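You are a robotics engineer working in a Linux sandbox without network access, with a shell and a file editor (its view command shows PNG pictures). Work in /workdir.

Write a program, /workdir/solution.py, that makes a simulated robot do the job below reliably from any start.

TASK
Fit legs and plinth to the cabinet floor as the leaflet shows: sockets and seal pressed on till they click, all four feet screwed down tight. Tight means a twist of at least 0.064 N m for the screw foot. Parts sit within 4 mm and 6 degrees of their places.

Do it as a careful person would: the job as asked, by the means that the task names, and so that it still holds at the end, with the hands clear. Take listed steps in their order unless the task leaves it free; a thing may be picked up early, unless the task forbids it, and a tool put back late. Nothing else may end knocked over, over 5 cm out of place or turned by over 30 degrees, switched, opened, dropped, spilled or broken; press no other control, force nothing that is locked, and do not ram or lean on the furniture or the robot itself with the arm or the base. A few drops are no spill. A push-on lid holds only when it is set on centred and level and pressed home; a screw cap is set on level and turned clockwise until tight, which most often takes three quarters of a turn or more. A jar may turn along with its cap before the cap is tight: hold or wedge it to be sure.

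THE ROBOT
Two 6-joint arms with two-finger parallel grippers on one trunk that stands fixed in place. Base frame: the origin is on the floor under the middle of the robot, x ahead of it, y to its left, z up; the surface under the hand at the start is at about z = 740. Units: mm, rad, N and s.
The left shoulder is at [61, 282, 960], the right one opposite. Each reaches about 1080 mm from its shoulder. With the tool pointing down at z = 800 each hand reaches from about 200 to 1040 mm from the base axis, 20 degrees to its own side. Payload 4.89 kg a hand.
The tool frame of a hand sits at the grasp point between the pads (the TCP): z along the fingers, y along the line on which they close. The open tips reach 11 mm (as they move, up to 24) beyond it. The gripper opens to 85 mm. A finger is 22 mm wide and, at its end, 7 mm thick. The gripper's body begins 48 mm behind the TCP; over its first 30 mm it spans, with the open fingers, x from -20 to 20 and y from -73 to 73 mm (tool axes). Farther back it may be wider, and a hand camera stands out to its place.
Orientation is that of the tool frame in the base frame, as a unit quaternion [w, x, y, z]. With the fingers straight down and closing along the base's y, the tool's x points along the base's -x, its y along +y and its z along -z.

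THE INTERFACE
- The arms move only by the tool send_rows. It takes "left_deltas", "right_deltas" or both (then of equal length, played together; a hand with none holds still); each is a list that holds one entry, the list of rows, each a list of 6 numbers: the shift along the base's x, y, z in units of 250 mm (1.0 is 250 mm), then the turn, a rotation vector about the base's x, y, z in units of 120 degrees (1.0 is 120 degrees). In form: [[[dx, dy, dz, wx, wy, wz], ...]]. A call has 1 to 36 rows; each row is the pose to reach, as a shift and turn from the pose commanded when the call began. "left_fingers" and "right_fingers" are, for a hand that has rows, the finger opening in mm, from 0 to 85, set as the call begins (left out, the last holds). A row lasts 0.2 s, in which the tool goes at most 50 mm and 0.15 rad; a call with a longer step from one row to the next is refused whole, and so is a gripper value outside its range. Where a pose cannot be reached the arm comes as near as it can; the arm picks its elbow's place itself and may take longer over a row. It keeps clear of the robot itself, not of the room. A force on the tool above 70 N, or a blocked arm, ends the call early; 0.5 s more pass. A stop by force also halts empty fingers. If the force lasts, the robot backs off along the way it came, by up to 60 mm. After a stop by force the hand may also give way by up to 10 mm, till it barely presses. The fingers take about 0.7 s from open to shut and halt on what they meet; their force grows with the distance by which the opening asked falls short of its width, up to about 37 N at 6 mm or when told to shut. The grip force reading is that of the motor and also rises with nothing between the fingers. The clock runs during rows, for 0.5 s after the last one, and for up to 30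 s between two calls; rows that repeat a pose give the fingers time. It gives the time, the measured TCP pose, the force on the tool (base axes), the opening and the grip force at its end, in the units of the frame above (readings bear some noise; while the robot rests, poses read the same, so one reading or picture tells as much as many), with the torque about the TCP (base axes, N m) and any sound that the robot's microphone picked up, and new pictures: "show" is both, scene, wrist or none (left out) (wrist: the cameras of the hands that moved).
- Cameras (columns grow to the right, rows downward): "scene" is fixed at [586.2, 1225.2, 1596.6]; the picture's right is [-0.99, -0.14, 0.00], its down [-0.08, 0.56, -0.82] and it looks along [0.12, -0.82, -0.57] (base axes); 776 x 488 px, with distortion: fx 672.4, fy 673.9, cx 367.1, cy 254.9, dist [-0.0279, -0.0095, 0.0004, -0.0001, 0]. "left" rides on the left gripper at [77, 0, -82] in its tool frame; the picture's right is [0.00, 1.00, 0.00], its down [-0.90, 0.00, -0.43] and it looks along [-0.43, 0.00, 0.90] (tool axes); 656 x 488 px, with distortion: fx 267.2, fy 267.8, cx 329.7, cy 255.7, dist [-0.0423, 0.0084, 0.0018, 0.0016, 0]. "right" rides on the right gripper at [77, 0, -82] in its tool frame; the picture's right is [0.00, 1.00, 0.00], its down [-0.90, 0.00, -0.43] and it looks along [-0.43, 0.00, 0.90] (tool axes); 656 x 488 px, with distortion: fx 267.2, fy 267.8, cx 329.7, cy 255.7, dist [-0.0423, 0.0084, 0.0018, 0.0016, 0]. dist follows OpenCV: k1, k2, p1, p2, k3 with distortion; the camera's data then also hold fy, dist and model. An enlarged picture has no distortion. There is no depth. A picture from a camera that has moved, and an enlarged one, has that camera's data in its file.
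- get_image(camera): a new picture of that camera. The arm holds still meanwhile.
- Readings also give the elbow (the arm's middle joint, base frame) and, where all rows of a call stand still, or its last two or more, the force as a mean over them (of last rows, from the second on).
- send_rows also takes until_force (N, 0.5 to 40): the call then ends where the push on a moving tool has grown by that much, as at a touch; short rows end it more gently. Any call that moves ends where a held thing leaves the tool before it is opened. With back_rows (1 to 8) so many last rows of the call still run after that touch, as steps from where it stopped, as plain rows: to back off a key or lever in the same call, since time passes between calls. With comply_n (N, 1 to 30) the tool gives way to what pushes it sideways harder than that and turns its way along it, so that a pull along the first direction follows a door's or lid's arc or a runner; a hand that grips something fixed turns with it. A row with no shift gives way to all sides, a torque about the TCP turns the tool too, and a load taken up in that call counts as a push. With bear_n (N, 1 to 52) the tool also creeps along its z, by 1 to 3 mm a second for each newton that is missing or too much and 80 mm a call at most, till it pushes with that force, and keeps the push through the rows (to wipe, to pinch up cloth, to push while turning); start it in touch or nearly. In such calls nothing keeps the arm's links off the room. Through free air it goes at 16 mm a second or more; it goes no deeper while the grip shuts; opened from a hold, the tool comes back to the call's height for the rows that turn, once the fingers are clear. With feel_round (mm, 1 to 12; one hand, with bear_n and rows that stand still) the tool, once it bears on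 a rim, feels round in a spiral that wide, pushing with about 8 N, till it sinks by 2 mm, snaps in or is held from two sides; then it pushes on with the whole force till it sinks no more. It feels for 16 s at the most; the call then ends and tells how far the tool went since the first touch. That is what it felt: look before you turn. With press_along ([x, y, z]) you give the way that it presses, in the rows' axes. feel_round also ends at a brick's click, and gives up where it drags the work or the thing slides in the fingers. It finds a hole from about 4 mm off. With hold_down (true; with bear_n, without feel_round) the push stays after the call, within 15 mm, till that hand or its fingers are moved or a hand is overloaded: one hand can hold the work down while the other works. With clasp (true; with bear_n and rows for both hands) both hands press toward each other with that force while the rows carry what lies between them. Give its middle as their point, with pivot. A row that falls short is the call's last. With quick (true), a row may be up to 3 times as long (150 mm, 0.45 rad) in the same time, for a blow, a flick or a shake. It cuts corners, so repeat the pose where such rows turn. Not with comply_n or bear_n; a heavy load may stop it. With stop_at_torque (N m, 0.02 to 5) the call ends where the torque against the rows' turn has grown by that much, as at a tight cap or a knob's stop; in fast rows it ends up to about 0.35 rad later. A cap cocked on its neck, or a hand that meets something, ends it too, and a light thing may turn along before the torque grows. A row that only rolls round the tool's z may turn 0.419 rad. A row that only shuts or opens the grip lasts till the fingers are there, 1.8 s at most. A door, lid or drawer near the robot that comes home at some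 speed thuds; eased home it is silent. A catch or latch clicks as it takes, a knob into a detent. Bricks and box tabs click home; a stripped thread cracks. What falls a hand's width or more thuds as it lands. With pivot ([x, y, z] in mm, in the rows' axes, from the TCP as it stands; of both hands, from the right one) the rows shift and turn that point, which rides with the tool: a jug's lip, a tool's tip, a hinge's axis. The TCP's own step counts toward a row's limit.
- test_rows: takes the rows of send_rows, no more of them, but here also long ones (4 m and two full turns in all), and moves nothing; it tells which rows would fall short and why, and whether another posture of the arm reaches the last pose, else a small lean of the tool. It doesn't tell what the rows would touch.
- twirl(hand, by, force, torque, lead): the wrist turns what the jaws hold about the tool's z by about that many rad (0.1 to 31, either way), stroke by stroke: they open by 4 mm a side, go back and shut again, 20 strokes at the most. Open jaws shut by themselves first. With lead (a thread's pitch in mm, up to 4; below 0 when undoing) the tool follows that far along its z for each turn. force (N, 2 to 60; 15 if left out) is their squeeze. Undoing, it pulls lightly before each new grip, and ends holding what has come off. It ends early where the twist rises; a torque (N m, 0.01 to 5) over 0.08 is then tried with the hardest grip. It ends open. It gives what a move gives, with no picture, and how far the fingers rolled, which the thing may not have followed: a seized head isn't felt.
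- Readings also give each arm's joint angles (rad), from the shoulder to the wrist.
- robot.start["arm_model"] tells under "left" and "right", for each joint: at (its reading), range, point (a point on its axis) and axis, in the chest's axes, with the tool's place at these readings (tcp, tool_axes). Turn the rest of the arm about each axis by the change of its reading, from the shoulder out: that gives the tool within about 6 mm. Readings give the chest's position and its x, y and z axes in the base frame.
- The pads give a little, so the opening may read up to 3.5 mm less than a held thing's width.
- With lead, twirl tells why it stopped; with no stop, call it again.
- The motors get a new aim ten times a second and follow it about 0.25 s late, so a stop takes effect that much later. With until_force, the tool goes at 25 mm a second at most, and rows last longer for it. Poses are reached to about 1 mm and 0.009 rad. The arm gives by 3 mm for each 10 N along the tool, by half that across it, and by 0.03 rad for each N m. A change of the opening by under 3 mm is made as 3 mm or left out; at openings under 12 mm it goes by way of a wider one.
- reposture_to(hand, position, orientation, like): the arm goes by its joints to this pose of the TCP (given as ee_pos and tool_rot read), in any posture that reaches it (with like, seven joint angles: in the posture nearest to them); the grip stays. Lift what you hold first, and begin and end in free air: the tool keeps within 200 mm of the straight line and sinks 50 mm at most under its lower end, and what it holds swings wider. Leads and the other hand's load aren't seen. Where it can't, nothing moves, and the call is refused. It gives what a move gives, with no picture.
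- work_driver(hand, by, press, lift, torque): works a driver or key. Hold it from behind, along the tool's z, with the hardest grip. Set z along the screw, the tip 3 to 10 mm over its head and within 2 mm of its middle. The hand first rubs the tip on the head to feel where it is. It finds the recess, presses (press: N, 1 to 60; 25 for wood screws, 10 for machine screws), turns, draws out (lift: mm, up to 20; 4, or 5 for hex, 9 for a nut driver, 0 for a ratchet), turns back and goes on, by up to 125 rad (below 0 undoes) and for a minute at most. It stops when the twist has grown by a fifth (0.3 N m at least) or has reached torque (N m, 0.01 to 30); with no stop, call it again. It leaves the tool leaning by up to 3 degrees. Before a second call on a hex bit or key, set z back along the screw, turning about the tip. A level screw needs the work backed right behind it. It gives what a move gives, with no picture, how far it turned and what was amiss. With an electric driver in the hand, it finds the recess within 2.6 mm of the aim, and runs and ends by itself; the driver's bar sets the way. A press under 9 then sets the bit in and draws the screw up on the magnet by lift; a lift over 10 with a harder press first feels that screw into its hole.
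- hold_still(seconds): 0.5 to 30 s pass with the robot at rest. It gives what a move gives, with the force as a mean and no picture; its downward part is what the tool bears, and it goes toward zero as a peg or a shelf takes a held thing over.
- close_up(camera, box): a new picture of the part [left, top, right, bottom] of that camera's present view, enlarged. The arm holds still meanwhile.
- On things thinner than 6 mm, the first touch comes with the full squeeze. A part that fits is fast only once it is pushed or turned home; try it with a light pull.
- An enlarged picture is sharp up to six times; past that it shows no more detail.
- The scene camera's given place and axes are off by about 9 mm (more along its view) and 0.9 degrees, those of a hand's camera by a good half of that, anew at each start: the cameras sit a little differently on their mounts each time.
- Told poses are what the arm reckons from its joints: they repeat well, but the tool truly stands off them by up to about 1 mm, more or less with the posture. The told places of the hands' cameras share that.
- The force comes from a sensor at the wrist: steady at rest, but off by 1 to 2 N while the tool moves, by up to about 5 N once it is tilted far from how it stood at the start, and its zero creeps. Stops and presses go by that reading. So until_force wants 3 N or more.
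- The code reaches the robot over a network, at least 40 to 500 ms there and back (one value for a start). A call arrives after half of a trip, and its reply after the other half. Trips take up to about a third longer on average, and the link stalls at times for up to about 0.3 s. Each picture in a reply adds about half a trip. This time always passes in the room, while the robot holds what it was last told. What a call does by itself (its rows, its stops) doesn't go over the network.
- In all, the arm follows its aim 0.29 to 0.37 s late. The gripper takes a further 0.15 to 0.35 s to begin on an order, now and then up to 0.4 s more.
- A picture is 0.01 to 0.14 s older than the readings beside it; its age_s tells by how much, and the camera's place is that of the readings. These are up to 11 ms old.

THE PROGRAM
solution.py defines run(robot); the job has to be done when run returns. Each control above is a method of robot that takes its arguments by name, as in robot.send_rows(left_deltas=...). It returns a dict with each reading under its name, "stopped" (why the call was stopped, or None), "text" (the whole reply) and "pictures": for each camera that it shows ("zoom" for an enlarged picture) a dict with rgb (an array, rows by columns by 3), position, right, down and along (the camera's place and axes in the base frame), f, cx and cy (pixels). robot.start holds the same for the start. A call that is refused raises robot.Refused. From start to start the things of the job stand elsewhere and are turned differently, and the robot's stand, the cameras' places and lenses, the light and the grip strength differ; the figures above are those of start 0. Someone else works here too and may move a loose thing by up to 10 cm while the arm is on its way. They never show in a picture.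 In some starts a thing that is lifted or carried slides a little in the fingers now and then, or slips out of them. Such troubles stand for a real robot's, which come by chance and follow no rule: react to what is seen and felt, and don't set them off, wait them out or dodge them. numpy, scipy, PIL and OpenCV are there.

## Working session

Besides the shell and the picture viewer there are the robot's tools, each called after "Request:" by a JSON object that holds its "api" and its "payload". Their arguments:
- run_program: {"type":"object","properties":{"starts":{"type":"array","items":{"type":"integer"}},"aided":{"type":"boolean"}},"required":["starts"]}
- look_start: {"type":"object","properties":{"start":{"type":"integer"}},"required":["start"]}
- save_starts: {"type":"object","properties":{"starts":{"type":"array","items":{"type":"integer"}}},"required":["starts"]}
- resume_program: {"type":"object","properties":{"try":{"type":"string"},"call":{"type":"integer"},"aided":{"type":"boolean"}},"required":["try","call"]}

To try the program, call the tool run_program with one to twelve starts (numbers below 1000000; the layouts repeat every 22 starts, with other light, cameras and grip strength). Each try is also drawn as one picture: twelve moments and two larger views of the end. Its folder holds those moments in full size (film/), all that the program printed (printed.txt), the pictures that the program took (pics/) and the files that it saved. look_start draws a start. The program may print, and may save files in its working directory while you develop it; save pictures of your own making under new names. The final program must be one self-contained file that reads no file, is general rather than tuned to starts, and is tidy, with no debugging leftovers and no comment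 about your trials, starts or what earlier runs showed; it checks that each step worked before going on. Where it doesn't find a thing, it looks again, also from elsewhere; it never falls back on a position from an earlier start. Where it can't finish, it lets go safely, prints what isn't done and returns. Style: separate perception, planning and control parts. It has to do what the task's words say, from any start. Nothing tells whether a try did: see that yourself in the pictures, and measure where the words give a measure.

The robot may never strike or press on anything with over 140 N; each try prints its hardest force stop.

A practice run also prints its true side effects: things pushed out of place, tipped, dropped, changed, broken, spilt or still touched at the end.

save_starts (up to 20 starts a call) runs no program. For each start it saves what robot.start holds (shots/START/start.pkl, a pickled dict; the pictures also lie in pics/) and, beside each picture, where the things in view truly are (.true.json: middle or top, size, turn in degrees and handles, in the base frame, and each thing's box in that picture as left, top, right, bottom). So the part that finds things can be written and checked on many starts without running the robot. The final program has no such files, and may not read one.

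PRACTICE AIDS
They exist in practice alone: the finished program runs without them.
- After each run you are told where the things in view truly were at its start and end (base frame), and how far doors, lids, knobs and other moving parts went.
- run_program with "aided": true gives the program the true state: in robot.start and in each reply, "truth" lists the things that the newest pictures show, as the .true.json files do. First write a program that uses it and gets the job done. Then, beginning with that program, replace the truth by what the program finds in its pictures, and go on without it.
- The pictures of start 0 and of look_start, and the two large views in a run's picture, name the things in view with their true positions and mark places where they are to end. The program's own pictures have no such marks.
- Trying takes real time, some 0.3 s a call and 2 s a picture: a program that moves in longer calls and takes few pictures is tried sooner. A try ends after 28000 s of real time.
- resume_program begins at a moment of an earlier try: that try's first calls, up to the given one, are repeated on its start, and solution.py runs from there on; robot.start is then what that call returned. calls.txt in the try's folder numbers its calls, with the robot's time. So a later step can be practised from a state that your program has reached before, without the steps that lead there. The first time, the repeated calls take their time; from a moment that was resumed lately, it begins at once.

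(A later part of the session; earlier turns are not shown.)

Request:
{"api": "run_program", "payload": {"starts": [85,86,89,90,91,94,96,97,98,101,102,119], "aided": true}}

```text
start 85: the program ran to its end; ended at 1894 s after 696 calls; force stops 0; side effects: none; picture: runs/021_start85/film.png
truly, at the start (base frame, mm): leg tube middle [812.0, 331.0, 802.0], turned -99.0 degrees; leg tube middle [862.0, 253.0, 802.0], turned 4.0 degrees; leg tube middle [958.0, 396.0, 802.0], turned -96.0 degrees; leg tube middle [937.0, 292.0, 802.0], turned -178.0 degrees; plinth clip middle [778.0, 278.0, 764.0], turned -90.0 degrees; plinth clip middle [917.0, -218.0, 764.0], turned 172.0 degrees; plinth board middle [795.0, -334.0, 813.0], turned 180.0 degrees; leg socket middle [628.0, 528.0, 760.0], turned 35.0 degrees; screw foot middle [690.0, -138.0, 769.0], turned -90.0 degrees; leg socket middle [658.0, 298.0, 772.0], turned -89.0 degrees; screw foot middle [657.0, -229.0, 769.0], turned -79.0 degrees; leg socket middle [776.0, 518.0, 766.0], turned 136.0 degrees; screw foot middle [785.0, -138.0, 769.0], turned -90.0 degrees; leg socket middle [755.0, 370.0, 774.0], turned -90.0 degrees; screw foot middle [785.0, -224.0, 769.0], turned -90.0 degrees; plinth seal middle [795.0, -285.0, 766.0], turned 0.0 degrees
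truly, at the end (base frame, mm): leg tube middle [709.0, -30.0, 828.0], turned -92.0 degrees; leg tube middle [839.0, -30.0, 828.0], turned 0.0 degrees; leg tube middle [710.0, 171.0, 828.0], turned -92.0 degrees; leg tube middle [840.0, 169.0, 828.0], turned 180.0 degrees; plinth clip middle [854.0, 170.0, 812.0], turned -89.0 degrees; plinth clip middle [852.0, -30.0, 812.0], turned -89.0 degrees; plinth board middle [892.0, 70.0, 827.0], turned -90.0 degrees; leg socket middle [710.0, 171.0, 780.0], turned -90.0 degrees; screw foot middle [839.0, -30.0, 873.0], turned -91.0 degrees; leg socket middle [840.0, 170.0, 780.0], turned -90.0 degrees; screw foot middle [840.0, 169.0, 873.0], turned -48.0 degrees; leg socket middle [709.0, -30.0, 780.0], turned 90.0 degrees; screw foot middle [709.0, -30.0, 873.0], turned -91.0 degrees; leg socket middle [839.0, -30.0, 780.0], turned -90.0 degrees; screw foot middle [710.0, 171.0, 873.0], turned -92.0 degrees; plinth seal middle [905.0, 69.0, 881.0], turned -90.0 degrees
Mishap: the leg socket is not where it was thought to be.
[dev] dropped plinth clip
Mishap: the left hand has lost what it held.
All parts are fitted.
[dev] real 3994 s (robot 3762, cpu 103), sim 1894 s, calls 696, pictures 182

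start 86: the program ran to its end; ended at 2101 s after 761 calls; force stops 0; side effects: none; picture: runs/021_start86/film.png
truly, at the start (base frame, mm): leg tube middle [1007.0, 97.0, 771.0], turned -178.0 degrees; leg tube middle [843.0, 404.0, 802.0], turned -89.0 degrees; leg tube middle [692.0, 194.0, 802.0], turned -161.0 degrees; leg tube middle [1019.0, 293.0, 756.0], turned 90.0 degrees; plinth clip middle [785.0, 192.0, 764.0], turned 101.0 degrees; plinth clip middle [867.0, -305.0, 764.0], turned 147.0 degrees; plinth board middle [795.0, -434.0, 813.0], turned 180.0 degrees; leg socket middle [699.0, 417.0, 766.0], turned 112.0 degrees; screw foot middle [690.0, -238.0, 769.0], turned -90.0 degrees; leg socket middle [670.0, 270.0, 774.0], turned -90.0 degrees; screw foot middle [690.0, -324.0, 769.0], turned -90.0 degrees; leg socket middle [913.0, 220.0, 772.0], turned -156.0 degrees; screw foot middle [771.0, -247.0, 769.0], turned 167.0 degrees; leg socket middle [752.0, 308.0, 774.0], turned 101.0 degrees; screw foot middle [785.0, -324.0, 769.0], turned -90.0 degrees; plinth seal middle [795.0, -385.0, 766.0], turned 0.0 degrees
truly, at the end (base frame, mm): leg tube middle [708.0, -130.0, 828.0], turned 178.0 degrees; leg tube middle [839.0, 70.0, 828.0], turned -92.0 degrees; leg tube middle [839.0, -130.0, 828.0], turned 179.0 degrees; leg tube middle [709.0, 71.0, 828.0], turned 88.0 degrees; plinth clip middle [852.0, 70.0, 812.0], turned -90.0 degrees; plinth clip middle [851.0, -130.0, 812.0], turned -91.0 degrees; plinth board middle [890.0, -29.0, 827.0], turned -90.0 degrees; leg socket middle [709.0, 71.0, 780.0], turned 90.0 degrees; screw foot middle [839.0, -130.0, 873.0], turned -90.0 degrees; leg socket middle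 [838.0, -130.0, 780.0], turned -90.0 degrees; screw foot middle [708.0, -130.0, 873.0], turned -32.0 degrees; leg socket middle [708.0, -130.0, 780.0], turned -90.0 degrees; screw foot middle [839.0, 70.0, 873.0], turned -136.0 degrees; leg socket middle [839.0, 70.0, 780.0], turned 90.0 degrees; screw foot middle [709.0, 71.0, 873.0], turned -38.0 degrees; plinth seal middle [904.0, -29.0, 881.0], turned 90.0 degrees
[dev] dropped leg tube
Mishap: the right hand has lost what it held.
Mishap: the left hand has lost what it held.
All parts are fitted.
[dev] real 4306 s (robot 4061, cpu 111), sim 2101 s, calls 761, pictures 187

start 89: the program ran to its end; ended at 2019 s after 718 calls; force stops 0; side effects: none; picture: runs/021_start89/film.png
truly, at the start (base frame, mm): leg tube middle [641.0, 287.0, 802.0], turned -66.0 degrees; leg tube middle [921.0, 465.0, 805.0], turned -90.0 degrees; leg tube middle [758.0, 329.0, 802.0], turned -91.0 degrees; leg tube middle [971.0, 577.0, 756.0], turned 173.0 degrees; plinth clip middle [778.0, 278.0, 764.0], turned -90.0 degrees; plinth clip middle [965.0, -184.0, 763.0], turned 102.0 degrees; plinth board middle [795.0, -334.0, 813.0], turned -180.0 degrees; leg socket middle [670.0, 470.0, 774.0], turned -90.0 degrees; screw foot middle [690.0, -138.0, 769.0], turned -90.0 degrees; leg socket middle [670.0, 370.0, 774.0], turned -90.0 degrees; screw foot middle [631.0, -215.0, 769.0], turned 161.0 degrees; leg socket middle [778.0, 417.0, 774.0], turned 167.0 degrees; screw foot middle [869.0, -190.0, 769.0], turned -9.0 degrees; leg socket middle [949.0, 312.0, 772.0], turned -109.0 degrees; screw foot middle [792.0, -165.0, 769.0], turned -92.0 degrees; plinth seal middle [795.0, -285.0, 766.0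], turned 0.0 degrees
truly, at the end (base frame, mm): leg tube middle [840.0, -31.0, 828.0], turned -90.0 degrees; leg tube middle [841.0, 169.0, 828.0], turned -92.0 degrees; leg tube middle [709.0, -29.0, 828.0], turned -92.0 degrees; leg tube middle [711.0, 170.0, 828.0], turned -92.0 degrees; plinth clip middle [853.0, -31.0, 812.0], turned -90.0 degrees; plinth clip middle [854.0, 169.0, 812.0], turned -92.0 degrees; plinth board middle [893.0, 69.0, 827.0], turned -90.0 degrees; leg socket middle [841.0, 169.0, 780.0], turned -90.0 degrees; screw foot middle [840.0, -31.0, 873.0], turned -90.0 degrees; leg socket middle [709.0, -29.0, 780.0], turned -90.0 degrees; screw foot middle [841.0, 169.0, 873.0], turned -166.0 degrees; leg socket middle [711.0, 170.0, 780.0], turned -90.0 degrees; screw foot middle [711.0, 170.0, 873.0], turned 19.0 degrees; leg socket middle [839.0, -31.0, 780.0], turned -90.0 degrees; screw foot middle [709.0, -29.0, 873.0], turned -94.0 degrees; plinth seal middle [906.0, 68.0, 881.0], turned -90.0 degrees
[dev] dropped leg socket
Mishap: the left hand has lost what it held.
Mishap: the leg tube is not where it was thought to be.
All parts are fitted.
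[dev] real 4155 s (robot 3902, cpu 104), sim 2019 s, calls 718, pictures 180

start 90: the program ran to its end; ended at 2346 s after 823 calls; force stops 0; side effects: none; picture: runs/021_start90/film.png
truly, at the start (base frame, mm): leg tube middle [858.0, 354.0, 802.0], turned 35.0 degrees; leg tube middle [1030.0, 538.0, 756.0], turned 95.0 degrees; leg tube middle [916.0, 366.0, 802.0], turned -151.0 degrees; leg tube middle [1024.0, 411.0, 756.0], turned 83.0 degrees; plinth clip middle [682.0, 392.0, 764.0], turned -82.0 degrees; plinth clip middle [977.0, -74.0, 758.0], turned -163.0 degrees; plinth board middle [795.0, -234.0, 813.0], turned 180.0 degrees; leg socket middle [646.0, 588.0, 774.0], turned 158.0 degrees; screw foot middle [654.0, -36.0, 769.0], turned 113.0 degrees; leg socket middle [670.0, 470.0, 774.0], turned -90.0 degrees; screw foot middle [655.0, -122.0, 769.0], turned -34.0 degrees; leg socket middle [758.0, 556.0, 774.0], turned 95.0 degrees; screw foot middle [785.0, -38.0, 769.0], turned -90.0 degrees; leg socket middle [780.0, 462.0, 774.0], turned 152.0 degrees; screw foot middle [853.0, -122.0, 769.0], turned -72.0 degrees; plinth seal middle [795.0, -185.0, 766.0], turned 0.0 degrees
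truly, at the end (base frame, mm): leg tube middle [839.0, 69.0, 828.0], turned -2.0 degrees; leg tube middle [710.0, 271.0, 828.0], turned 88.0 degrees; leg tube middle [840.0, 270.0, 828.0], turned 178.0 degrees; leg tube middle [709.0, 70.0, 828.0], turned -2.0 degrees; plinth clip middle [852.0, 69.0, 812.0], turned -92.0 degrees; plinth clip middle [853.0, 270.0, 812.0], turned -90.0 degrees; plinth board middle [892.0, 168.0, 827.0], turned -90.0 degrees; leg socket middle [840.0, 270.0, 780.0], turned 90.0 degrees; screw foot middle [840.0, 270.0, 873.0], turned 141.0 degrees; leg socket middle [839.0, 69.0, 780.0], turned -90.0 degrees; screw foot middle [709.0, 70.0, 873.0], turned -7.0 degrees; leg socket middle [710.0, 271.0, 780.0], turned 90.0 degrees; screw foot middle [839.0, 69.0, 873.0], turned -93.0 degrees; leg socket middle [709.0, 70.0, 780.0], turned 90.0 degrees; screw foot middle [710.0, 271.0, 873.0], turned -44.0 degrees; plinth seal middle [906.0, 168.0, 881.0], turned -90.0 degrees
[dev] dropped leg tube
Mishap: the left hand has lost what it held.
Mishap: the leg tube is not where it was thought to be.
Mishap: the left hand has lost what it held.
Mishap: the left hand has lost what it held.
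All parts are fitted.
[dev] real 4563 s (robot 4285, cpu 144), sim 2346 s, calls 823, pictures 211

start 91: the program ran to its end; ended at 2596 s after 955 calls; force stops 0; side effects: none; picture: runs/021_start91/film.png
truly, at the start (base frame, mm): leg tube middle [657.0, 268.0, 802.0], turned 102.0 degrees; leg tube middle [1019.0, 319.0, 756.0], turned 93.0 degrees; leg tube middle [948.0, 261.0, 802.0], turned 59.0 degrees; leg tube middle [884.0, 309.0, 802.0], turned 149.0 degrees; plinth clip middle [778.0, 278.0, 764.0], turned -90.0 degrees; plinth clip middle [968.0, -226.0, 762.0], turned 97.0 degrees; plinth board middle [795.0, -334.0, 813.0], turned 180.0 degrees; leg socket middle [670.0, 470.0, 774.0], turned -90.0 degrees; screw foot middle [987.0, -45.0, 763.0], turned -87.0 degrees; leg socket middle [654.0, 325.0, 772.0], turned 13.0 degrees; screw foot middle [690.0, -224.0, 769.0], turned -90.0 degrees; leg socket middle [738.0, 535.0, 760.0], turned 171.0 degrees; screw foot middle [785.0, -138.0, 769.0], turned -90.0 degrees; leg socket middle [770.0, 400.0, 774.0], turned -161.0 degrees; screw foot middle [873.0, -155.0, 769.0], turned 100.0 degrees; plinth seal middle [795.0, -285.0, 766.0], turned 0.0 degrees
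truly, at the end (base frame, mm): leg tube middle [839.0, -31.0, 828.0], turned 90.0 degrees; leg tube middle [710.0, 171.0, 828.0], turned 88.0 degrees; leg tube middle [708.0, -30.0, 828.0], turned 0.0 degrees; leg tube middle [840.0, 169.0, 828.0], turned 180.0 degrees; plinth clip middle [852.0, -31.0, 812.0], turned -90.0 degrees; plinth clip middle [854.0, 169.0, 812.0], turned -89.0 degrees; plinth board middle [892.0, 69.0, 827.0], turned -90.0 degrees; leg socket middle [840.0, 169.0, 780.0], turned -90.0 degrees; screw foot middle [710.0, 171.0, 873.0], turned -73.0 degrees; leg socket middle [710.0, 171.0, 780.0], turned 90.0 degrees; screw foot middle [840.0, 169.0, 873.0], turned -60.0 degrees; leg socket middle [708.0, -30.0, 780.0], turned 90.0 degrees; screw foot middle [839.0, -31.0, 873.0], turned -91.0 degrees; leg socket middle [838.0, -31.0, 780.0], turned 90.0 degrees; screw foot middle [708.0, -29.0, 873.0], turned 100.0 degrees; plinth seal middle [750.0, -196.0, 759.0], turned 29.0 degrees
Mishap: the left hand has lost what it held.
[dev] dropped plinth seal
Mishap: the left hand has lost what it held.
Mishap: the plinth seal is not where it was thought to be.
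Mishap: the plinth seal is not where it was thought to be.
Mishap: no plinth seal is to be found.
Mishap: the plinth seal is not where it was thought to be.
Mishap: no plinth seal is to be found.
Mishap: the plinth seal is not where it was thought to be.
Stopped: the same step has failed again and again.
Not done: plinth seal 1 is not fitted.
[dev] real 4805 s (robot 4452, cpu 220), sim 2596 s, calls 955, pictures 271

start 94: the program ran to its end; ended at 2047 s after 740 calls; force stops 0; side effects: none; picture: runs/021_start94/film.png
truly, at the start (base frame, mm): leg tube middle [849.0, 454.0, 802.0], turned -8.0 degrees; leg tube middle [876.0, 366.0, 802.0], turned -167.0 degrees; leg tube middle [802.0, 608.0, 802.0], turned -74.0 degrees; leg tube middle [844.0, 504.0, 802.0], turned 101.0 degrees; plinth clip middle [797.0, 388.0, 764.0], turned 114.0 degrees; plinth clip middle [949.0, -80.0, 764.0], turned 101.0 degrees; plinth board middle [845.0, -234.0, 813.0], turned 180.0 degrees; leg socket middle [721.0, 637.0, 760.0], turned -9.0 degrees; screw foot middle [740.0, -38.0, 769.0], turned -90.0 degrees; leg socket middle [658.0, 533.0, 765.0], turned -146.0 degrees; screw foot middle [740.0, -124.0, 769.0], turned -90.0 degrees; leg socket middle [974.0, 376.0, 772.0], turned -45.0 degrees; screw foot middle [835.0, -38.0, 769.0], turned -90.0 degrees; leg socket middle [704.0, 367.0, 772.0], turned 11.0 degrees; screw foot middle [835.0, -124.0, 769.0], turned -90.0 degrees; plinth seal middle [845.0, -185.0, 766.0], turned 0.0 degrees
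truly, at the end (base frame, mm): leg tube middle [760.0, 271.0, 828.0], turned -2.0 degrees; leg tube middle [889.0, 69.0, 828.0], turned 178.0 degrees; leg tube middle [892.0, 269.0, 828.0], turned -90.0 degrees; leg tube middle [759.0, 70.0, 828.0], turned 0.0 degrees; plinth clip middle [902.0, 69.0, 812.0], turned -91.0 degrees; plinth clip middle [905.0, 269.0, 812.0], turned -93.0 degrees; plinth board middle [943.0, 168.0, 827.0], turned -91.0 degrees; leg socket middle [890.0, 270.0, 780.0], turned -90.0 degrees; screw foot middle [893.0, 270.0, 873.0], turned -57.0 degrees; leg socket middle [759.0, 70.0, 780.0], turned 90.0 degrees; screw foot middle [759.0, 70.0, 873.0], turned -61.0 degrees; leg socket middle [760.0, 270.0, 780.0], turned -90.0 degrees; screw foot middle [889.0, 69.0, 873.0], turned -92.0 degrees; leg socket middle [889.0, 69.0, 780.0], turned -90.0 degrees; screw foot middle [760.0, 271.0, 873.0], turned -61.0 degrees; plinth seal middle [956.0, 168.0, 881.0], turned -91.0 degrees
[dev] dropped plinth seal
Mishap: the left hand has lost what it held.
All parts are fitted.
[dev] real 4035 s (robot 3863, cpu 105), sim 2047 s, calls 740, pictures 191

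start 96: the program ran to its end; ended at 907 s after 382 calls; force stops 0; side effects: none; picture: runs/021_start96/film.png
truly, at the start (base frame, mm): leg tube middle [929.0, 334.0, 802.0], turned 75.0 degrees; leg tube middle [1014.0, 411.0, 756.0], turned -87.0 degrees; leg tube middle [1017.0, 221.0, 756.0], turned 90.0 degrees; leg tube middle [846.0, 575.0, 756.0], turned -177.0 degrees; plinth clip middle [836.0, 303.0, 764.0], turned 135.0 degrees; plinth clip middle [977.0, -129.0, 758.0], turned -179.0 degrees; plinth board middle [825.0, -374.0, 809.0], turned -15.0 degrees; leg socket middle [670.0, 470.0, 774.0], turned -90.0 degrees; screw foot middle [690.0, -138.0, 769.0], turned -90.0 degrees; leg socket middle [674.0, 311.0, 772.0], turned -163.0 degrees; screw foot middle [690.0, -224.0, 769.0], turned -90.0 degrees; leg socket middle [752.0, 521.0, 766.0], turned -102.0 degrees; screw foot middle [879.0, -220.0, 769.0], turned -24.0 degrees; leg socket middle [755.0, 370.0, 774.0], turned -90.0 degrees; screw foot middle [785.0, -224.0, 769.0], turned -90.0 degrees; plinth seal middle [795.0, -285.0, 766.0], turned 0.0 degrees
truly, at the end (base frame, mm): leg tube middle [838.0, -30.0, 828.0], turned 90.0 degrees; leg tube middle [892.0, 337.0, 768.0], turned -93.0 degrees; leg tube middle [708.0, -30.0, 828.0], turned 90.0 degrees; leg tube middle [838.0, 170.0, 828.0], turned 90.0 degrees; plinth clip middle [832.0, 290.0, 764.0], turned 129.0 degrees; plinth clip middle [977.0, -129.0, 758.0], turned -179.0 degrees; plinth board middle [825.0, -374.0, 809.0], turned -15.0 degrees; leg socket middle [838.0, 169.0, 780.0], turned -90.0 degrees; screw foot middle [690.0, -138.0, 769.0], turned -90.0 degrees; leg socket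 middle [708.0, 170.0, 780.0], turned -90.0 degrees; screw foot middle [690.0, -224.0, 769.0], turned -90.0 degrees; leg socket middle [708.0, -30.0, 780.0], turned -90.0 degrees; screw foot middle [879.0, -220.0, 769.0], turned -24.0 degrees; leg socket middle [838.0, -31.0, 780.0], turned -90.0 degrees; screw foot middle [785.0, -224.0, 769.0], turned -90.0 degrees; plinth seal middle [795.0, -285.0, 766.0], turned 0.0 degrees
[dev] dropped leg tube
Mishap: the left hand has lost what it held.
Mishap: no way is found to bring a leg tube to its place.
Mishap: no way is found to bring a leg tube to its place.
Mishap: no way is found to bring a leg tube to its place.
Mishap: no way is found to bring a leg tube to its place.
Mishap: no way is found to bring a leg tube to its place.
Mishap: no way is found to bring a leg tube to its place.
Mishap: no way is found to bring a leg tube to its place.
Mishap: no way is found to bring a leg tube to its place.
Stopped: the same step has failed again and again.
Not done: leg tube 4 is not fitted, plinth clip 1 is not fitted, plinth clip 2 is not fitted, screw foot 1 is not fitted, screw foot 2 is not fitted, screw foot 3 is not fitted, screw foot 4 is not fitted, plinth board 1 is not fitted, plinth seal 1 is not fitted.
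[dev] real 1918 s (robot 1647, cpu 119), sim 906 s, calls 382, pictures 115

start 97: the program ran to its end; ended at 1969 s after 689 calls; force stops 0; side effects: none; picture: runs/021_start97/film.png
truly, at the start (base frame, mm): leg tube middle [828.0, 481.0, 756.0], turned -179.0 degrees; leg tube middle [987.0, 226.0, 802.0], turned -57.0 degrees; leg tube middle [998.0, 485.0, 756.0], turned -3.0 degrees; leg tube middle [939.0, 157.0, 802.0], turned 41.0 degrees; plinth clip middle [750.0, 172.0, 764.0], turned 122.0 degrees; plinth clip middle [985.0, -321.0, 764.0], turned 171.0 degrees; plinth board middle [845.0, -434.0, 813.0], turned 180.0 degrees; leg socket middle [664.0, 407.0, 760.0], turned 65.0 degrees; screw foot middle [740.0, -238.0, 769.0], turned -90.0 degrees; leg socket middle [720.0, 270.0, 774.0], turned -90.0 degrees; screw foot middle [740.0, -324.0, 769.0], turned -90.0 degrees; leg socket middle [764.0, 372.0, 772.0], turned 90.0 degrees; screw foot middle [836.0, -253.0, 769.0], turned 99.0 degrees; leg socket middle [815.0, 261.0, 774.0], turned -31.0 degrees; screw foot middle [835.0, -324.0, 769.0], turned -90.0 degrees; plinth seal middle [845.0, -385.0, 766.0], turned 0.0 degrees
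truly, at the end (base frame, mm): leg tube middle [759.0, -129.0, 828.0], turned 88.0 degrees; leg tube middle [891.0, 70.0, 828.0], turned -90.0 degrees; leg tube middle [761.0, 71.0, 828.0], turned -2.0 degrees; leg tube middle [890.0, -130.0, 828.0], turned 0.0 degrees; plinth clip middle [905.0, 69.0, 812.0], turned -92.0 degrees; plinth clip middle [903.0, -131.0, 812.0], turned -90.0 degrees; plinth board middle [944.0, -30.0, 827.0], turned -91.0 degrees; leg socket middle [761.0, 71.0, 780.0], turned 90.0 degrees; screw foot middle [890.0, -130.0, 873.0], turned -90.0 degrees; leg socket middle [889.0, -130.0, 780.0], turned -90.0 degrees; screw foot middle [891.0, 70.0, 873.0], turned -30.0 degrees; leg socket middle [891.0, 70.0, 780.0], turned 90.0 degrees; screw foot middle [761.0, 71.0, 873.0], turned 128.0 degrees; leg socket middle [759.0, -129.0, 780.0], turned -90.0 degrees; screw foot middle [759.0, -129.0, 873.0], turned -32.0 degrees; plinth seal middle [957.0, -30.0, 881.0], turned 89.0 degrees
Mishap: the leg socket is not where it was thought to be.
[dev] dropped plinth clip
Mishap: the left hand has lost what it held.
All parts are fitted.
[dev] real 4078 s (robot 3948, cpu 79), sim 1969 s, calls 689, pictures 168

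start 98: the program ran to its end; ended at 2201 s after 731 calls; force stops 0; side effects: none; picture: runs/021_start98/film.png
truly, at the start (base frame, mm): leg tube middle [805.0, 455.0, 802.0], turned 118.0 degrees; leg tube middle [1008.0, 537.0, 802.0], turned -76.0 degrees; leg tube middle [908.0, 390.0, 802.0], turned -165.0 degrees; leg tube middle [978.0, 309.0, 802.0], turned -130.0 degrees; plinth clip middle [994.0, 373.0, 764.0], turned 90.0 degrees; plinth clip middle [943.0, -175.0, 764.0], turned -176.0 degrees; plinth board middle [845.0, -284.0, 813.0], turned 180.0 degrees; leg socket middle [720.0, 520.0, 774.0], turned -90.0 degrees; screw foot middle [740.0, -88.0, 769.0], turned -90.0 degrees; leg socket middle [726.0, 394.0, 774.0], turned 119.0 degrees; screw foot middle [690.0, -162.0, 769.0], turned 11.0 degrees; leg socket middle [805.0, 520.0, 774.0], turned -90.0 degrees; screw foot middle [835.0, -88.0, 769.0], turned -90.0 degrees; leg socket middle [837.0, 311.0, 772.0], turned 6.0 degrees; screw foot middle [835.0, -174.0, 769.0], turned -90.0 degrees; plinth seal middle [845.0, -235.0, 766.0], turned 0.0 degrees
truly, at the end (base frame, mm): leg tube middle [890.0, 21.0, 828.0], turned 89.0 degrees; leg tube middle [761.0, 221.0, 828.0], turned -91.0 degrees; leg tube middle [891.0, 221.0, 828.0], turned 180.0 degrees; leg tube middle [760.0, 21.0, 828.0], turned 179.0 degrees; plinth clip middle [905.0, 221.0, 812.0], turned -89.0 degrees; plinth clip middle [903.0, 21.0, 812.0], turned -93.0 degrees; plinth board middle [944.0, 121.0, 827.0], turned -90.0 degrees; leg socket middle [891.0, 221.0, 780.0], turned -90.0 degrees; screw foot middle [891.0, 221.0, 873.0], turned -61.0 degrees; leg socket middle [890.0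, 21.0, 780.0], turned 90.0 degrees; screw foot middle [760.0, 21.0, 873.0], turned 9.0 degrees; leg socket middle [761.0, 221.0, 780.0], turned -90.0 degrees; screw foot middle [891.0, 21.0, 873.0], turned -93.0 degrees; leg socket middle [760.0, 21.0, 780.0], turned -90.0 degrees; screw foot middle [761.0, 221.0, 873.0], turned -61.0 degrees; plinth seal middle [958.0, 121.0, 881.0], turned -90.0 degrees
[dev] dropped plinth clip
Mishap: the left hand has lost what it held.
Mishap: the plinth board did not come up with the hand.
All parts are fitted.
[dev] real 4400 s (robot 4239, cpu 78), sim 2201 s, calls 731, pictures 188

start 101: the program ran to its end; ended at 1829 s after 678 calls; force stops 0; side effects: none; picture: runs/021_start101/film.png
truly, at the start (base frame, mm): leg tube middle [774.0, 474.0, 756.0], turned -2.0 degrees; leg tube middle [703.0, 301.0, 802.0], turned 134.0 degrees; leg tube middle [638.0, 238.0, 802.0], turned -65.0 degrees; leg tube middle [660.0, 171.0, 802.0], turned 43.0 degrees; plinth clip middle [619.0, -84.0, 759.0], turned 160.0 degrees; plinth clip middle [942.0, -250.0, 764.0], turned -136.0 degrees; plinth board middle [795.0, -434.0, 813.0], turned 180.0 degrees; leg socket middle [677.0, 416.0, 767.0], turned -97.0 degrees; screw foot middle [690.0, -238.0, 769.0], turned -90.0 degrees; leg socket middle [751.0, 172.0, 772.0], turned 92.0 degrees; screw foot middle [690.0, -324.0, 769.0], turned -90.0 degrees; leg socket middle [778.0, 256.0, 774.0], turned -23.0 degrees; screw foot middle [843.0, -235.0, 769.0], turned 72.0 degrees; leg socket middle [936.0, 173.0, 772.0], turned -160.0 degrees; screw foot middle [785.0, -324.0, 769.0], turned -90.0 degrees; plinth seal middle [795.0, -385.0, 766.0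], turned 0.0 degrees
truly, at the end (base frame, mm): leg tube middle [711.0, 70.0, 828.0], turned 178.0 degrees; leg tube middle [709.0, -130.0, 828.0], turned 88.0 degrees; leg tube middle [841.0, 69.0, 828.0], turned -92.0 degrees; leg tube middle [839.0, -131.0, 828.0], turned -2.0 degrees; plinth clip middle [853.0, 69.0, 812.0], turned -90.0 degrees; plinth clip middle [852.0, -131.0, 812.0], turned -92.0 degrees; plinth board middle [892.0, -32.0, 827.0], turned -90.0 degrees; leg socket middle [709.0, -130.0, 780.0], turned -90.0 degrees; screw foot middle [839.0, -131.0, 873.0], turned -91.0 degrees; leg socket middle [839.0, -131.0, 780.0], turned 90.0 degrees; screw foot middle [709.0, -130.0, 873.0], turned -32.0 degrees; leg socket middle [841.0, 69.0, 780.0], turned -90.0 degrees; screw foot middle [841.0, 69.0, 873.0], turned 70.0 degrees; leg socket middle [711.0, 70.0, 780.0], turned -90.0 degrees; screw foot middle [711.0, 70.0, 873.0], turned -31.0 degrees; plinth seal middle [906.0, -32.0, 881.0], turned 90.0 degrees
[dev] dropped plinth seal
Mishap: the right hand has lost what it held.
All parts are fitted.
[dev] real 3790 s (robot 3607, cpu 71), sim 1829 s, calls 678, pictures 170

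start 102: the program ran to its end; ended at 2632 s after 865 calls; force stops 0; side effects: none; picture: runs/021_start102/film.png
truly, at the start (base frame, mm): leg tube middle [940.0, 288.0, 802.0], turned -38.0 degrees; leg tube middle [876.0, 587.0, 756.0], turned 2.0 degrees; leg tube middle [667.0, 408.0, 802.0], turned 108.0 degrees; leg tube middle [873.0, 322.0, 802.0], turned 21.0 degrees; plinth clip middle [778.0, 278.0, 764.0], turned -90.0 degrees; plinth clip middle [865.0, -225.0, 764.0], turned 79.0 degrees; plinth board middle [795.0, -334.0, 813.0], turned 180.0 degrees; leg socket middle [693.0, 550.0, 764.0], turned -6.0 degrees; screw foot middle [690.0, -138.0, 769.0], turned -90.0 degrees; leg socket middle [656.0, 326.0, 772.0], turned 12.0 degrees; screw foot middle [674.0, -216.0, 769.0], turned -112.0 degrees; leg socket middle [768.0, 497.0, 774.0], turned 68.0 degrees; screw foot middle [785.0, -138.0, 769.0], turned -90.0 degrees; leg socket middle [755.0, 370.0, 774.0], turned -90.0 degrees; screw foot middle [980.0, -208.0, 764.0], turned 1.0 degrees; plinth seal middle [795.0, -285.0, 766.0], turned 0.0 degrees
truly, at the end (base frame, mm): leg tube middle [708.0, -29.0, 828.0], turned -92.0 degrees; leg tube middle [710.0, 170.0, 828.0], turned -92.0 degrees; leg tube middle [840.0, 169.0, 828.0], turned 90.0 degrees; leg tube middle [838.0, -31.0, 828.0], turned 0.0 degrees; plinth clip middle [851.0, -31.0, 812.0], turned -92.0 degrees; plinth clip middle [853.0, 169.0, 812.0], turned -91.0 degrees; plinth board middle [890.0, 69.0, 827.0], turned -91.0 degrees; leg socket middle [710.0, 170.0, 780.0], turned -90.0 degrees; screw foot middle [708.0, -29.0, 873.0], turned -90.0 degrees; leg socket middle [708.0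, -29.0, 780.0], turned -90.0 degrees; screw foot middle [840.0, 169.0, 873.0], turned -82.0 degrees; leg socket middle [840.0, 169.0, 780.0], turned 90.0 degrees; screw foot middle [838.0, -31.0, 873.0], turned -91.0 degrees; leg socket middle [838.0, -31.0, 780.0], turned -90.0 degrees; screw foot middle [710.0, 170.0, 873.0], turned -170.0 degrees; plinth seal middle [747.0, -166.0, 759.0], turned 148.0 degrees
[dev] dropped plinth seal
Mishap: the left hand has lost what it held.
Mishap: the plinth seal is not where it was thought to be.
Mishap: the plinth seal is not where it was thought to be.
Mishap: the plinth seal is not where it was thought to be.
Mishap: the plinth seal is not where it was thought to be.
Mishap: the plinth seal is not where it was thought to be.
Mishap: the plinth seal is not where it was thought to be.
Stopped: the same step has failed again and again.
Not done: plinth seal 1 is not fitted.
[dev] real 4798 s (robot 4442, cpu 205), sim 2631 s, calls 865, pictures 248

start 119: the program ran to its end; ended at 2143 s after 747 calls; force stops 0; side effects: none; picture: runs/021_start119/film.png
truly, at the start (base frame, mm): leg tube middle [828.0, 481.0, 756.0], turned -179.0 degrees; leg tube middle [987.0, 226.0, 802.0], turned -57.0 degrees; leg tube middle [998.0, 486.0, 756.0], turned -3.0 degrees; leg tube middle [939.0, 157.0, 802.0], turned 41.0 degrees; plinth clip middle [750.0, 172.0, 764.0], turned 122.0 degrees; plinth clip middle [985.0, -321.0, 764.0], turned 171.0 degrees; plinth board middle [845.0, -434.0, 813.0], turned -180.0 degrees; leg socket middle [663.0, 407.0, 760.0], turned 65.0 degrees; screw foot middle [740.0, -238.0, 769.0], turned -90.0 degrees; leg socket middle [720.0, 270.0, 774.0], turned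 -90.0 degrees; screw foot middle [740.0, -324.0, 769.0], turned -90.0 degrees; leg socket middle [764.0, 372.0, 772.0], turned 90.0 degrees; screw foot middle [836.0, -253.0, 769.0], turned 99.0 degrees; leg socket middle [815.0, 261.0, 774.0], turned -31.0 degrees; screw foot middle [835.0, -324.0, 769.0], turned -90.0 degrees; plinth seal middle [845.0, -385.0, 766.0], turned 0.0 degrees
truly, at the end (base frame, mm): leg tube middle [759.0, -129.0, 828.0], turned 88.0 degrees; leg tube middle [890.0, 70.0, 828.0], turned -90.0 degrees; leg tube middle [760.0, 71.0, 828.0], turned -2.0 degrees; leg tube middle [889.0, -130.0, 828.0], turned -1.0 degrees; plinth clip middle [904.0, 70.0, 812.0], turned -89.0 degrees; plinth clip middle [902.0, -130.0, 812.0], turned -88.0 degrees; plinth board middle [942.0, -31.0, 827.0], turned -91.0 degrees; leg socket middle [759.0, -129.0, 780.0], turned 90.0 degrees; screw foot middle [889.0, -130.0, 873.0], turned -91.0 degrees; leg socket middle [889.0, -130.0, 780.0], turned -90.0 degrees; screw foot middle [890.0, 70.0, 873.0], turned -30.0 degrees; leg socket middle [760.0, 71.0, 780.0], turned -90.0 degrees; screw foot middle [759.0, -129.0, 873.0], turned 69.0 degrees; leg socket middle [890.0, 70.0, 780.0], turned -90.0 degrees; screw foot middle [760.0, 71.0, 873.0], turned -31.0 degrees; plinth seal middle [956.0, -31.0, 881.0], turned 89.0 degrees
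[dev] dropped leg socket
Mishap: the left hand has lost what it held.
All parts are fitted.
[dev] real 4359 s (robot 4142, cpu 91), sim 2143 s, calls 747, pictures 182
```

```bash
cd /workdir; for s in 91 102; do echo "== $s"; n=$(grep -n "^DROP plinth seal" runs/021_start$s/dev.txt | head -1 | cut -d: -f1); sed -n "$n,\$p" runs/021_start$s/dev.txt | grep -v "gauge\|base q\|floor q\|seated" | head -42 | cut -c1-130; done; echo == 96;  n=$(grep -n "^DROP " runs/021_start96/dev.txt | head -1 | cut -d: -f1); sed -n "$((n-5)),+14p" runs/021_start96/dev.txt | cut -c1-130
```

```text
== 91
DROP plinth seal [819.0, -112.4, 985.1] 2066.5
    ! []
TROUBLE the left hand has lost what it held 2070.2
  search [ 835. -122.  960.] ['plinth seal']
  found plinth seal [ 775.9 -170.1  759.4] lean 179 q 0.67
plinth seal 0 [2096 s]: right from [ 776. -170.  759.] tilt 135 cost 151.4 rest
  examine q 0.70/1225 d[-0.1  0.2 -0.3] r[ 1.1 -0.3 -0. ]
  inspect q 0.87/160 d[-0.1  0.3  0.3] r[-0.   0.1  0.2]
  at grasp [0.1 0.2 0.6]
  lifted 23.2 [-2.1  1.7  0.6]
  in hand q 0.85/59 d[0.1 0.5 0. ] r[ 0.2 -0.2  0.1]
  in hand q 0.84/58 d[-0.4 -0.2  0.1] r[ 0.   0.3 -0. ]
  inspect q 0.54/155 d[-0.6 -0.4 -0.5] r[-0.4  0.3 -0.6]
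plinth seal 0 [2172 s]: right from [ 742. -179.  800.] tilt 90 cost 64.9 rest
  examine q 0.45/1079 d[ 5.7 -8.5 -9.9] r[-9.7 -5.7  0.4]
TROUBLE the plinth seal is not where it was thought to be 2204.0
  search [ 742. -179.  800.] ['plinth seal']
  found plinth seal [ 749.1 -196.2  759.1] lean 179 q 0.68
plinth seal 0 [2220 s]: right from [ 749. -196.  759.] tilt 150 cost 151.6 rest
  examine q 0.72/1233 d[-0.  -0.2  0.2] r[-0.7 -0.5  0. ]
  inspect q 0.84/346 d[-0.5  0.3  0.5] r[0.3 0.1 0. ]
  at grasp [0.1 0.5 0.7]
  lifted 23.2 [-0.7  0.5 -0.4]
  in hand q 0.72/181 d[-0.1  0.8 -0. ] r[0.1 0.  0.2]
  in hand q 0.73/187 d[-0.1 -0.1  0.1] r[-0.1  0.1 -0.2]
  inspect q 0.25/356 d[-0.7  0.8 -3.5] r[-2.9  0.3  1.5]
TROUBLE the plinth seal is not where it was thought to be 2299.0
  search [ 743. -180.  800.] ['plinth seal']
  survey ['plinth seal']
TROUBLE no plinth seal is to be found 2333.8
  survey ['plinth seal']
  found plinth seal [ 749.2 -194.8  758.9] lean 177 q 0.62
plinth seal 0 [2380 s]: right from [ 749. -195.  759.] tilt 150 cost 151.7 rest
  examine q 0.73/1235 d[-0.3 -0.8  0.3] r[-3.6 -2.2 -0.1]
  inspect q 0.84/342 d[-0.4  0.1  0.7] r[0.2 0.1 0. ]
  at grasp [0.8 0.3 0.5]
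  lifted 23.2 [-0.4  0.2 -0.7]
  in hand q 0.73/179 d[-0.4  0.4  0.4] r[-0.  -0.   0.1]
  in hand q 0.73/181 d[ 0.  -0.  -0.1] r[-0.1  0.1  0. ]
  inspect q 0.22/356 d[-1.2 -0.4 -0.9] r[-0.8  0.5  0.7]
TROUBLE the plinth seal is not where it was thought to be 2473.4
  search [ 743. -180.  801.] ['plinth seal']
== 102
DROP plinth seal [758.9, -272.1, 951.1] 2051.7
    ! []
TROUBLE the left hand has lost what it held 2055.8
  search [ 782. -272.  931.] ['plinth seal']
  found plinth seal [ 779.5 -126.5  758.5] lean 177 q 0.65
plinth seal 0 [2086 s]: right from [ 780. -126.  758.] tilt 135 cost 152.3 rest
  examine q 0.66/1108 d[-1.5  0.5 -0.1] r[-0.3  0.  -0. ]
  inspect q 0.85/178 d[ 0.5  0.6 -0. ] r[-0.4  0.1  0.1]
  at grasp [-0.2 -0.6  0.2]
  lifted 23.1 [-2.3  1.2 -3.3]
  in hand q 0.70/69 d[-0.4  0.3  0.5] r[ 0.4 -0.   0.3]
  in hand q 0.77/70 d[-0.6 -0.2  0.4] r[-0.   0.3 -0.2]
  inspect q 0.38/193 d[-0.8  0.6  1.1] r[ 0.2 -0.5  1.3]
plinth seal 0 [2167 s]: right from [ 741. -179.  801.] tilt 90 cost 64.9 rest
  examine q 0.50/1230 d[  4.7 -15.5 -25.9] r[118.9  70.9   0.5]
TROUBLE the plinth seal is not where it was thought to be 2201.1
  search [ 741. -179.  801.] ['plinth seal']
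  found plinth seal [ 746.7 -197.3  758.7] lean 179 q 0.66
plinth seal 0 [2220 s]: right from [ 747. -197.  759.] tilt 165 cost 151.6 rest
  examine q 0.68/1227 d[ 0.2  0.1 -0.1] r[-0.5 -0.3 -0. ]
  inspect q 0.82/289 d[-0.7  1.1  0.7] r[2.  0.9 0. ]
  at grasp [0.1 0.5 0.6]
  lifted 23.1 [ 0.1 -0.6 -1. ]
  in hand q 0.80/179 d[-0.   1.5  0.1] r[ 0.1  0.1 -0.1]
  in hand q 0.77/181 d[-0.  -0.2  0. ] r[-0.1  0.1  0.3]
    ! ["stopped in row 10 (right hand): the force on the tool changed by as much as was asked; the commanded pose now lies on the 
  inspect q 0.30/234 d[-0.1  0.4 -1.2] r[ 0.5 -0.  -0.6]
TROUBLE the plinth seal is not where it was thought to be 2328.6
  search [ 743. -180.  802.] ['plinth seal']
  found plinth seal [ 746.2 -165.3  759.3] lean 3 q 0.64
plinth seal 0 [2366 s]: left from [ 746. -165.  759.] tilt 20 cost 2.7 
  examine q 0.68/1194 d[ 0.9 -0.9 -1.7] r[149.3 -95.5  -0.1]
TROUBLE the plinth seal is not where it was thought to be 2412.7
  search [ 746. -165.  759.] ['plinth seal']
  found plinth seal [ 746.1 -165.6  759.2] lean 1 q 0.64
plinth seal 0 [2436 s]: left from [ 746. -166.  759.] tilt 20 cost 2.6 
  examine q 0.68/1179 d[ 1.1 -0.6 -1.6] r[151.1 -96.8   0.1]
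TROUBLE the plinth seal is not where it was thought to be 2487.2
  search [ 746. -166.  759.] ['plinth seal']
  found plinth seal [ 746.1 -165.6  759.2] lean 1 q 0.64
plinth seal 0 [2511 s]: left from [ 746. -166.  759.] tilt 20 cost 2.6 
  examine q 0.67/1254 d[ 1.1 -0.4 -1.3] r[151.  -96.7   0.2]
== 96
leg tube 2 [515 s]: left from [1013.  411.  755.] tilt 105 cost 13.4 rest
  inspect q 0.73/234 d[ 1.  -0.6  0.2] r[-0.4  0.3 -0.3]
  at grasp [-0.  -0.   0.4]
  lifted 31.9 [ 0.4 -1.3 -0.7]
  in hand q 0.74/211 d[-0.  -0.8  0.3] r[ 1.1 -0.9 -0.4]
DROP leg tube [904.2, 331.9, 827.0] 564.8
    ! []
TROUBLE the left hand has lost what it held 568.6
  search [895. 333. 811.] ['leg tube']
   watch plinth clip None [836. 302. 763.] 0.22/980
  found plinth clip [832.1 290.  762.6] lean 1 q 0.73
  found leg tube [891.5 337.  766.7] lean 89 q 0.69
leg tube 2 [593 s]: left from [1014.  222.  757.] tilt 120 cost 14.1 rest
  inspect q 0.76/208 d[ 0.7 -1.2 -1.2] r[-0.1  0.1 -0.3]
  at grasp [-0.5 -0.1 -0.1]
```

```bash
cd /workdir && ls src dev runs | head -100 && wc -l src/*.py
```

```text
dev:
aids.py
base.py
build.py
cal1.py
cam.py
corr0.npy
data.py
dbg1.py
dbg2.py
dbg3.py
dbg4.py
dbg5.py
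dbg6.py
dbg7.py
dbg8.py
ed.py
endstate.py
eval_gauge.py
grab_gauges.py
job_drop.py
job_front.py
job_survey.py
kin.py
lib.py
listtruth.py
lost.py
meas.py
mock.py
odd_lines.py
paths24.pkl
rec.py
replay.py
sheet.py
test_fallen.py
test_find.py
test_floor.py
test_gauge.py
test_long.py
test_plan.py
test_refind.py

runs:
002_start1
004_start0
005_start0
006_start0
007_start0
008_start0
009_start0
010_start0
011_start0
012_start0
012_start14
012_start3
013_start22
013_start23
013_start24
013_start25
013_start26
013_start27
013_start28
013_start29
013_start30
013_start31
013_start35
013_start36
014_start22
014_start23
014_start24
014_start31
015_start22
015_start23
015_start28
015_start31
016_start44
016_start45
016_start46
016_start47
016_start48
016_start49
016_start50
016_start51
016_start52
016_start53
016_start54
016_start55
018_start56
018_start57
018_start58
018_start59
018_start60
018_start61
018_start62
018_start63
018_start64
018_start65
018_start66
018_start68
019_start48
   509 src/a_geometry.py
   747 src/b_perception.py
   442 src/c_planning.py
   165 src/d_control.py
   587 src/e_job.py
  2450 total
```

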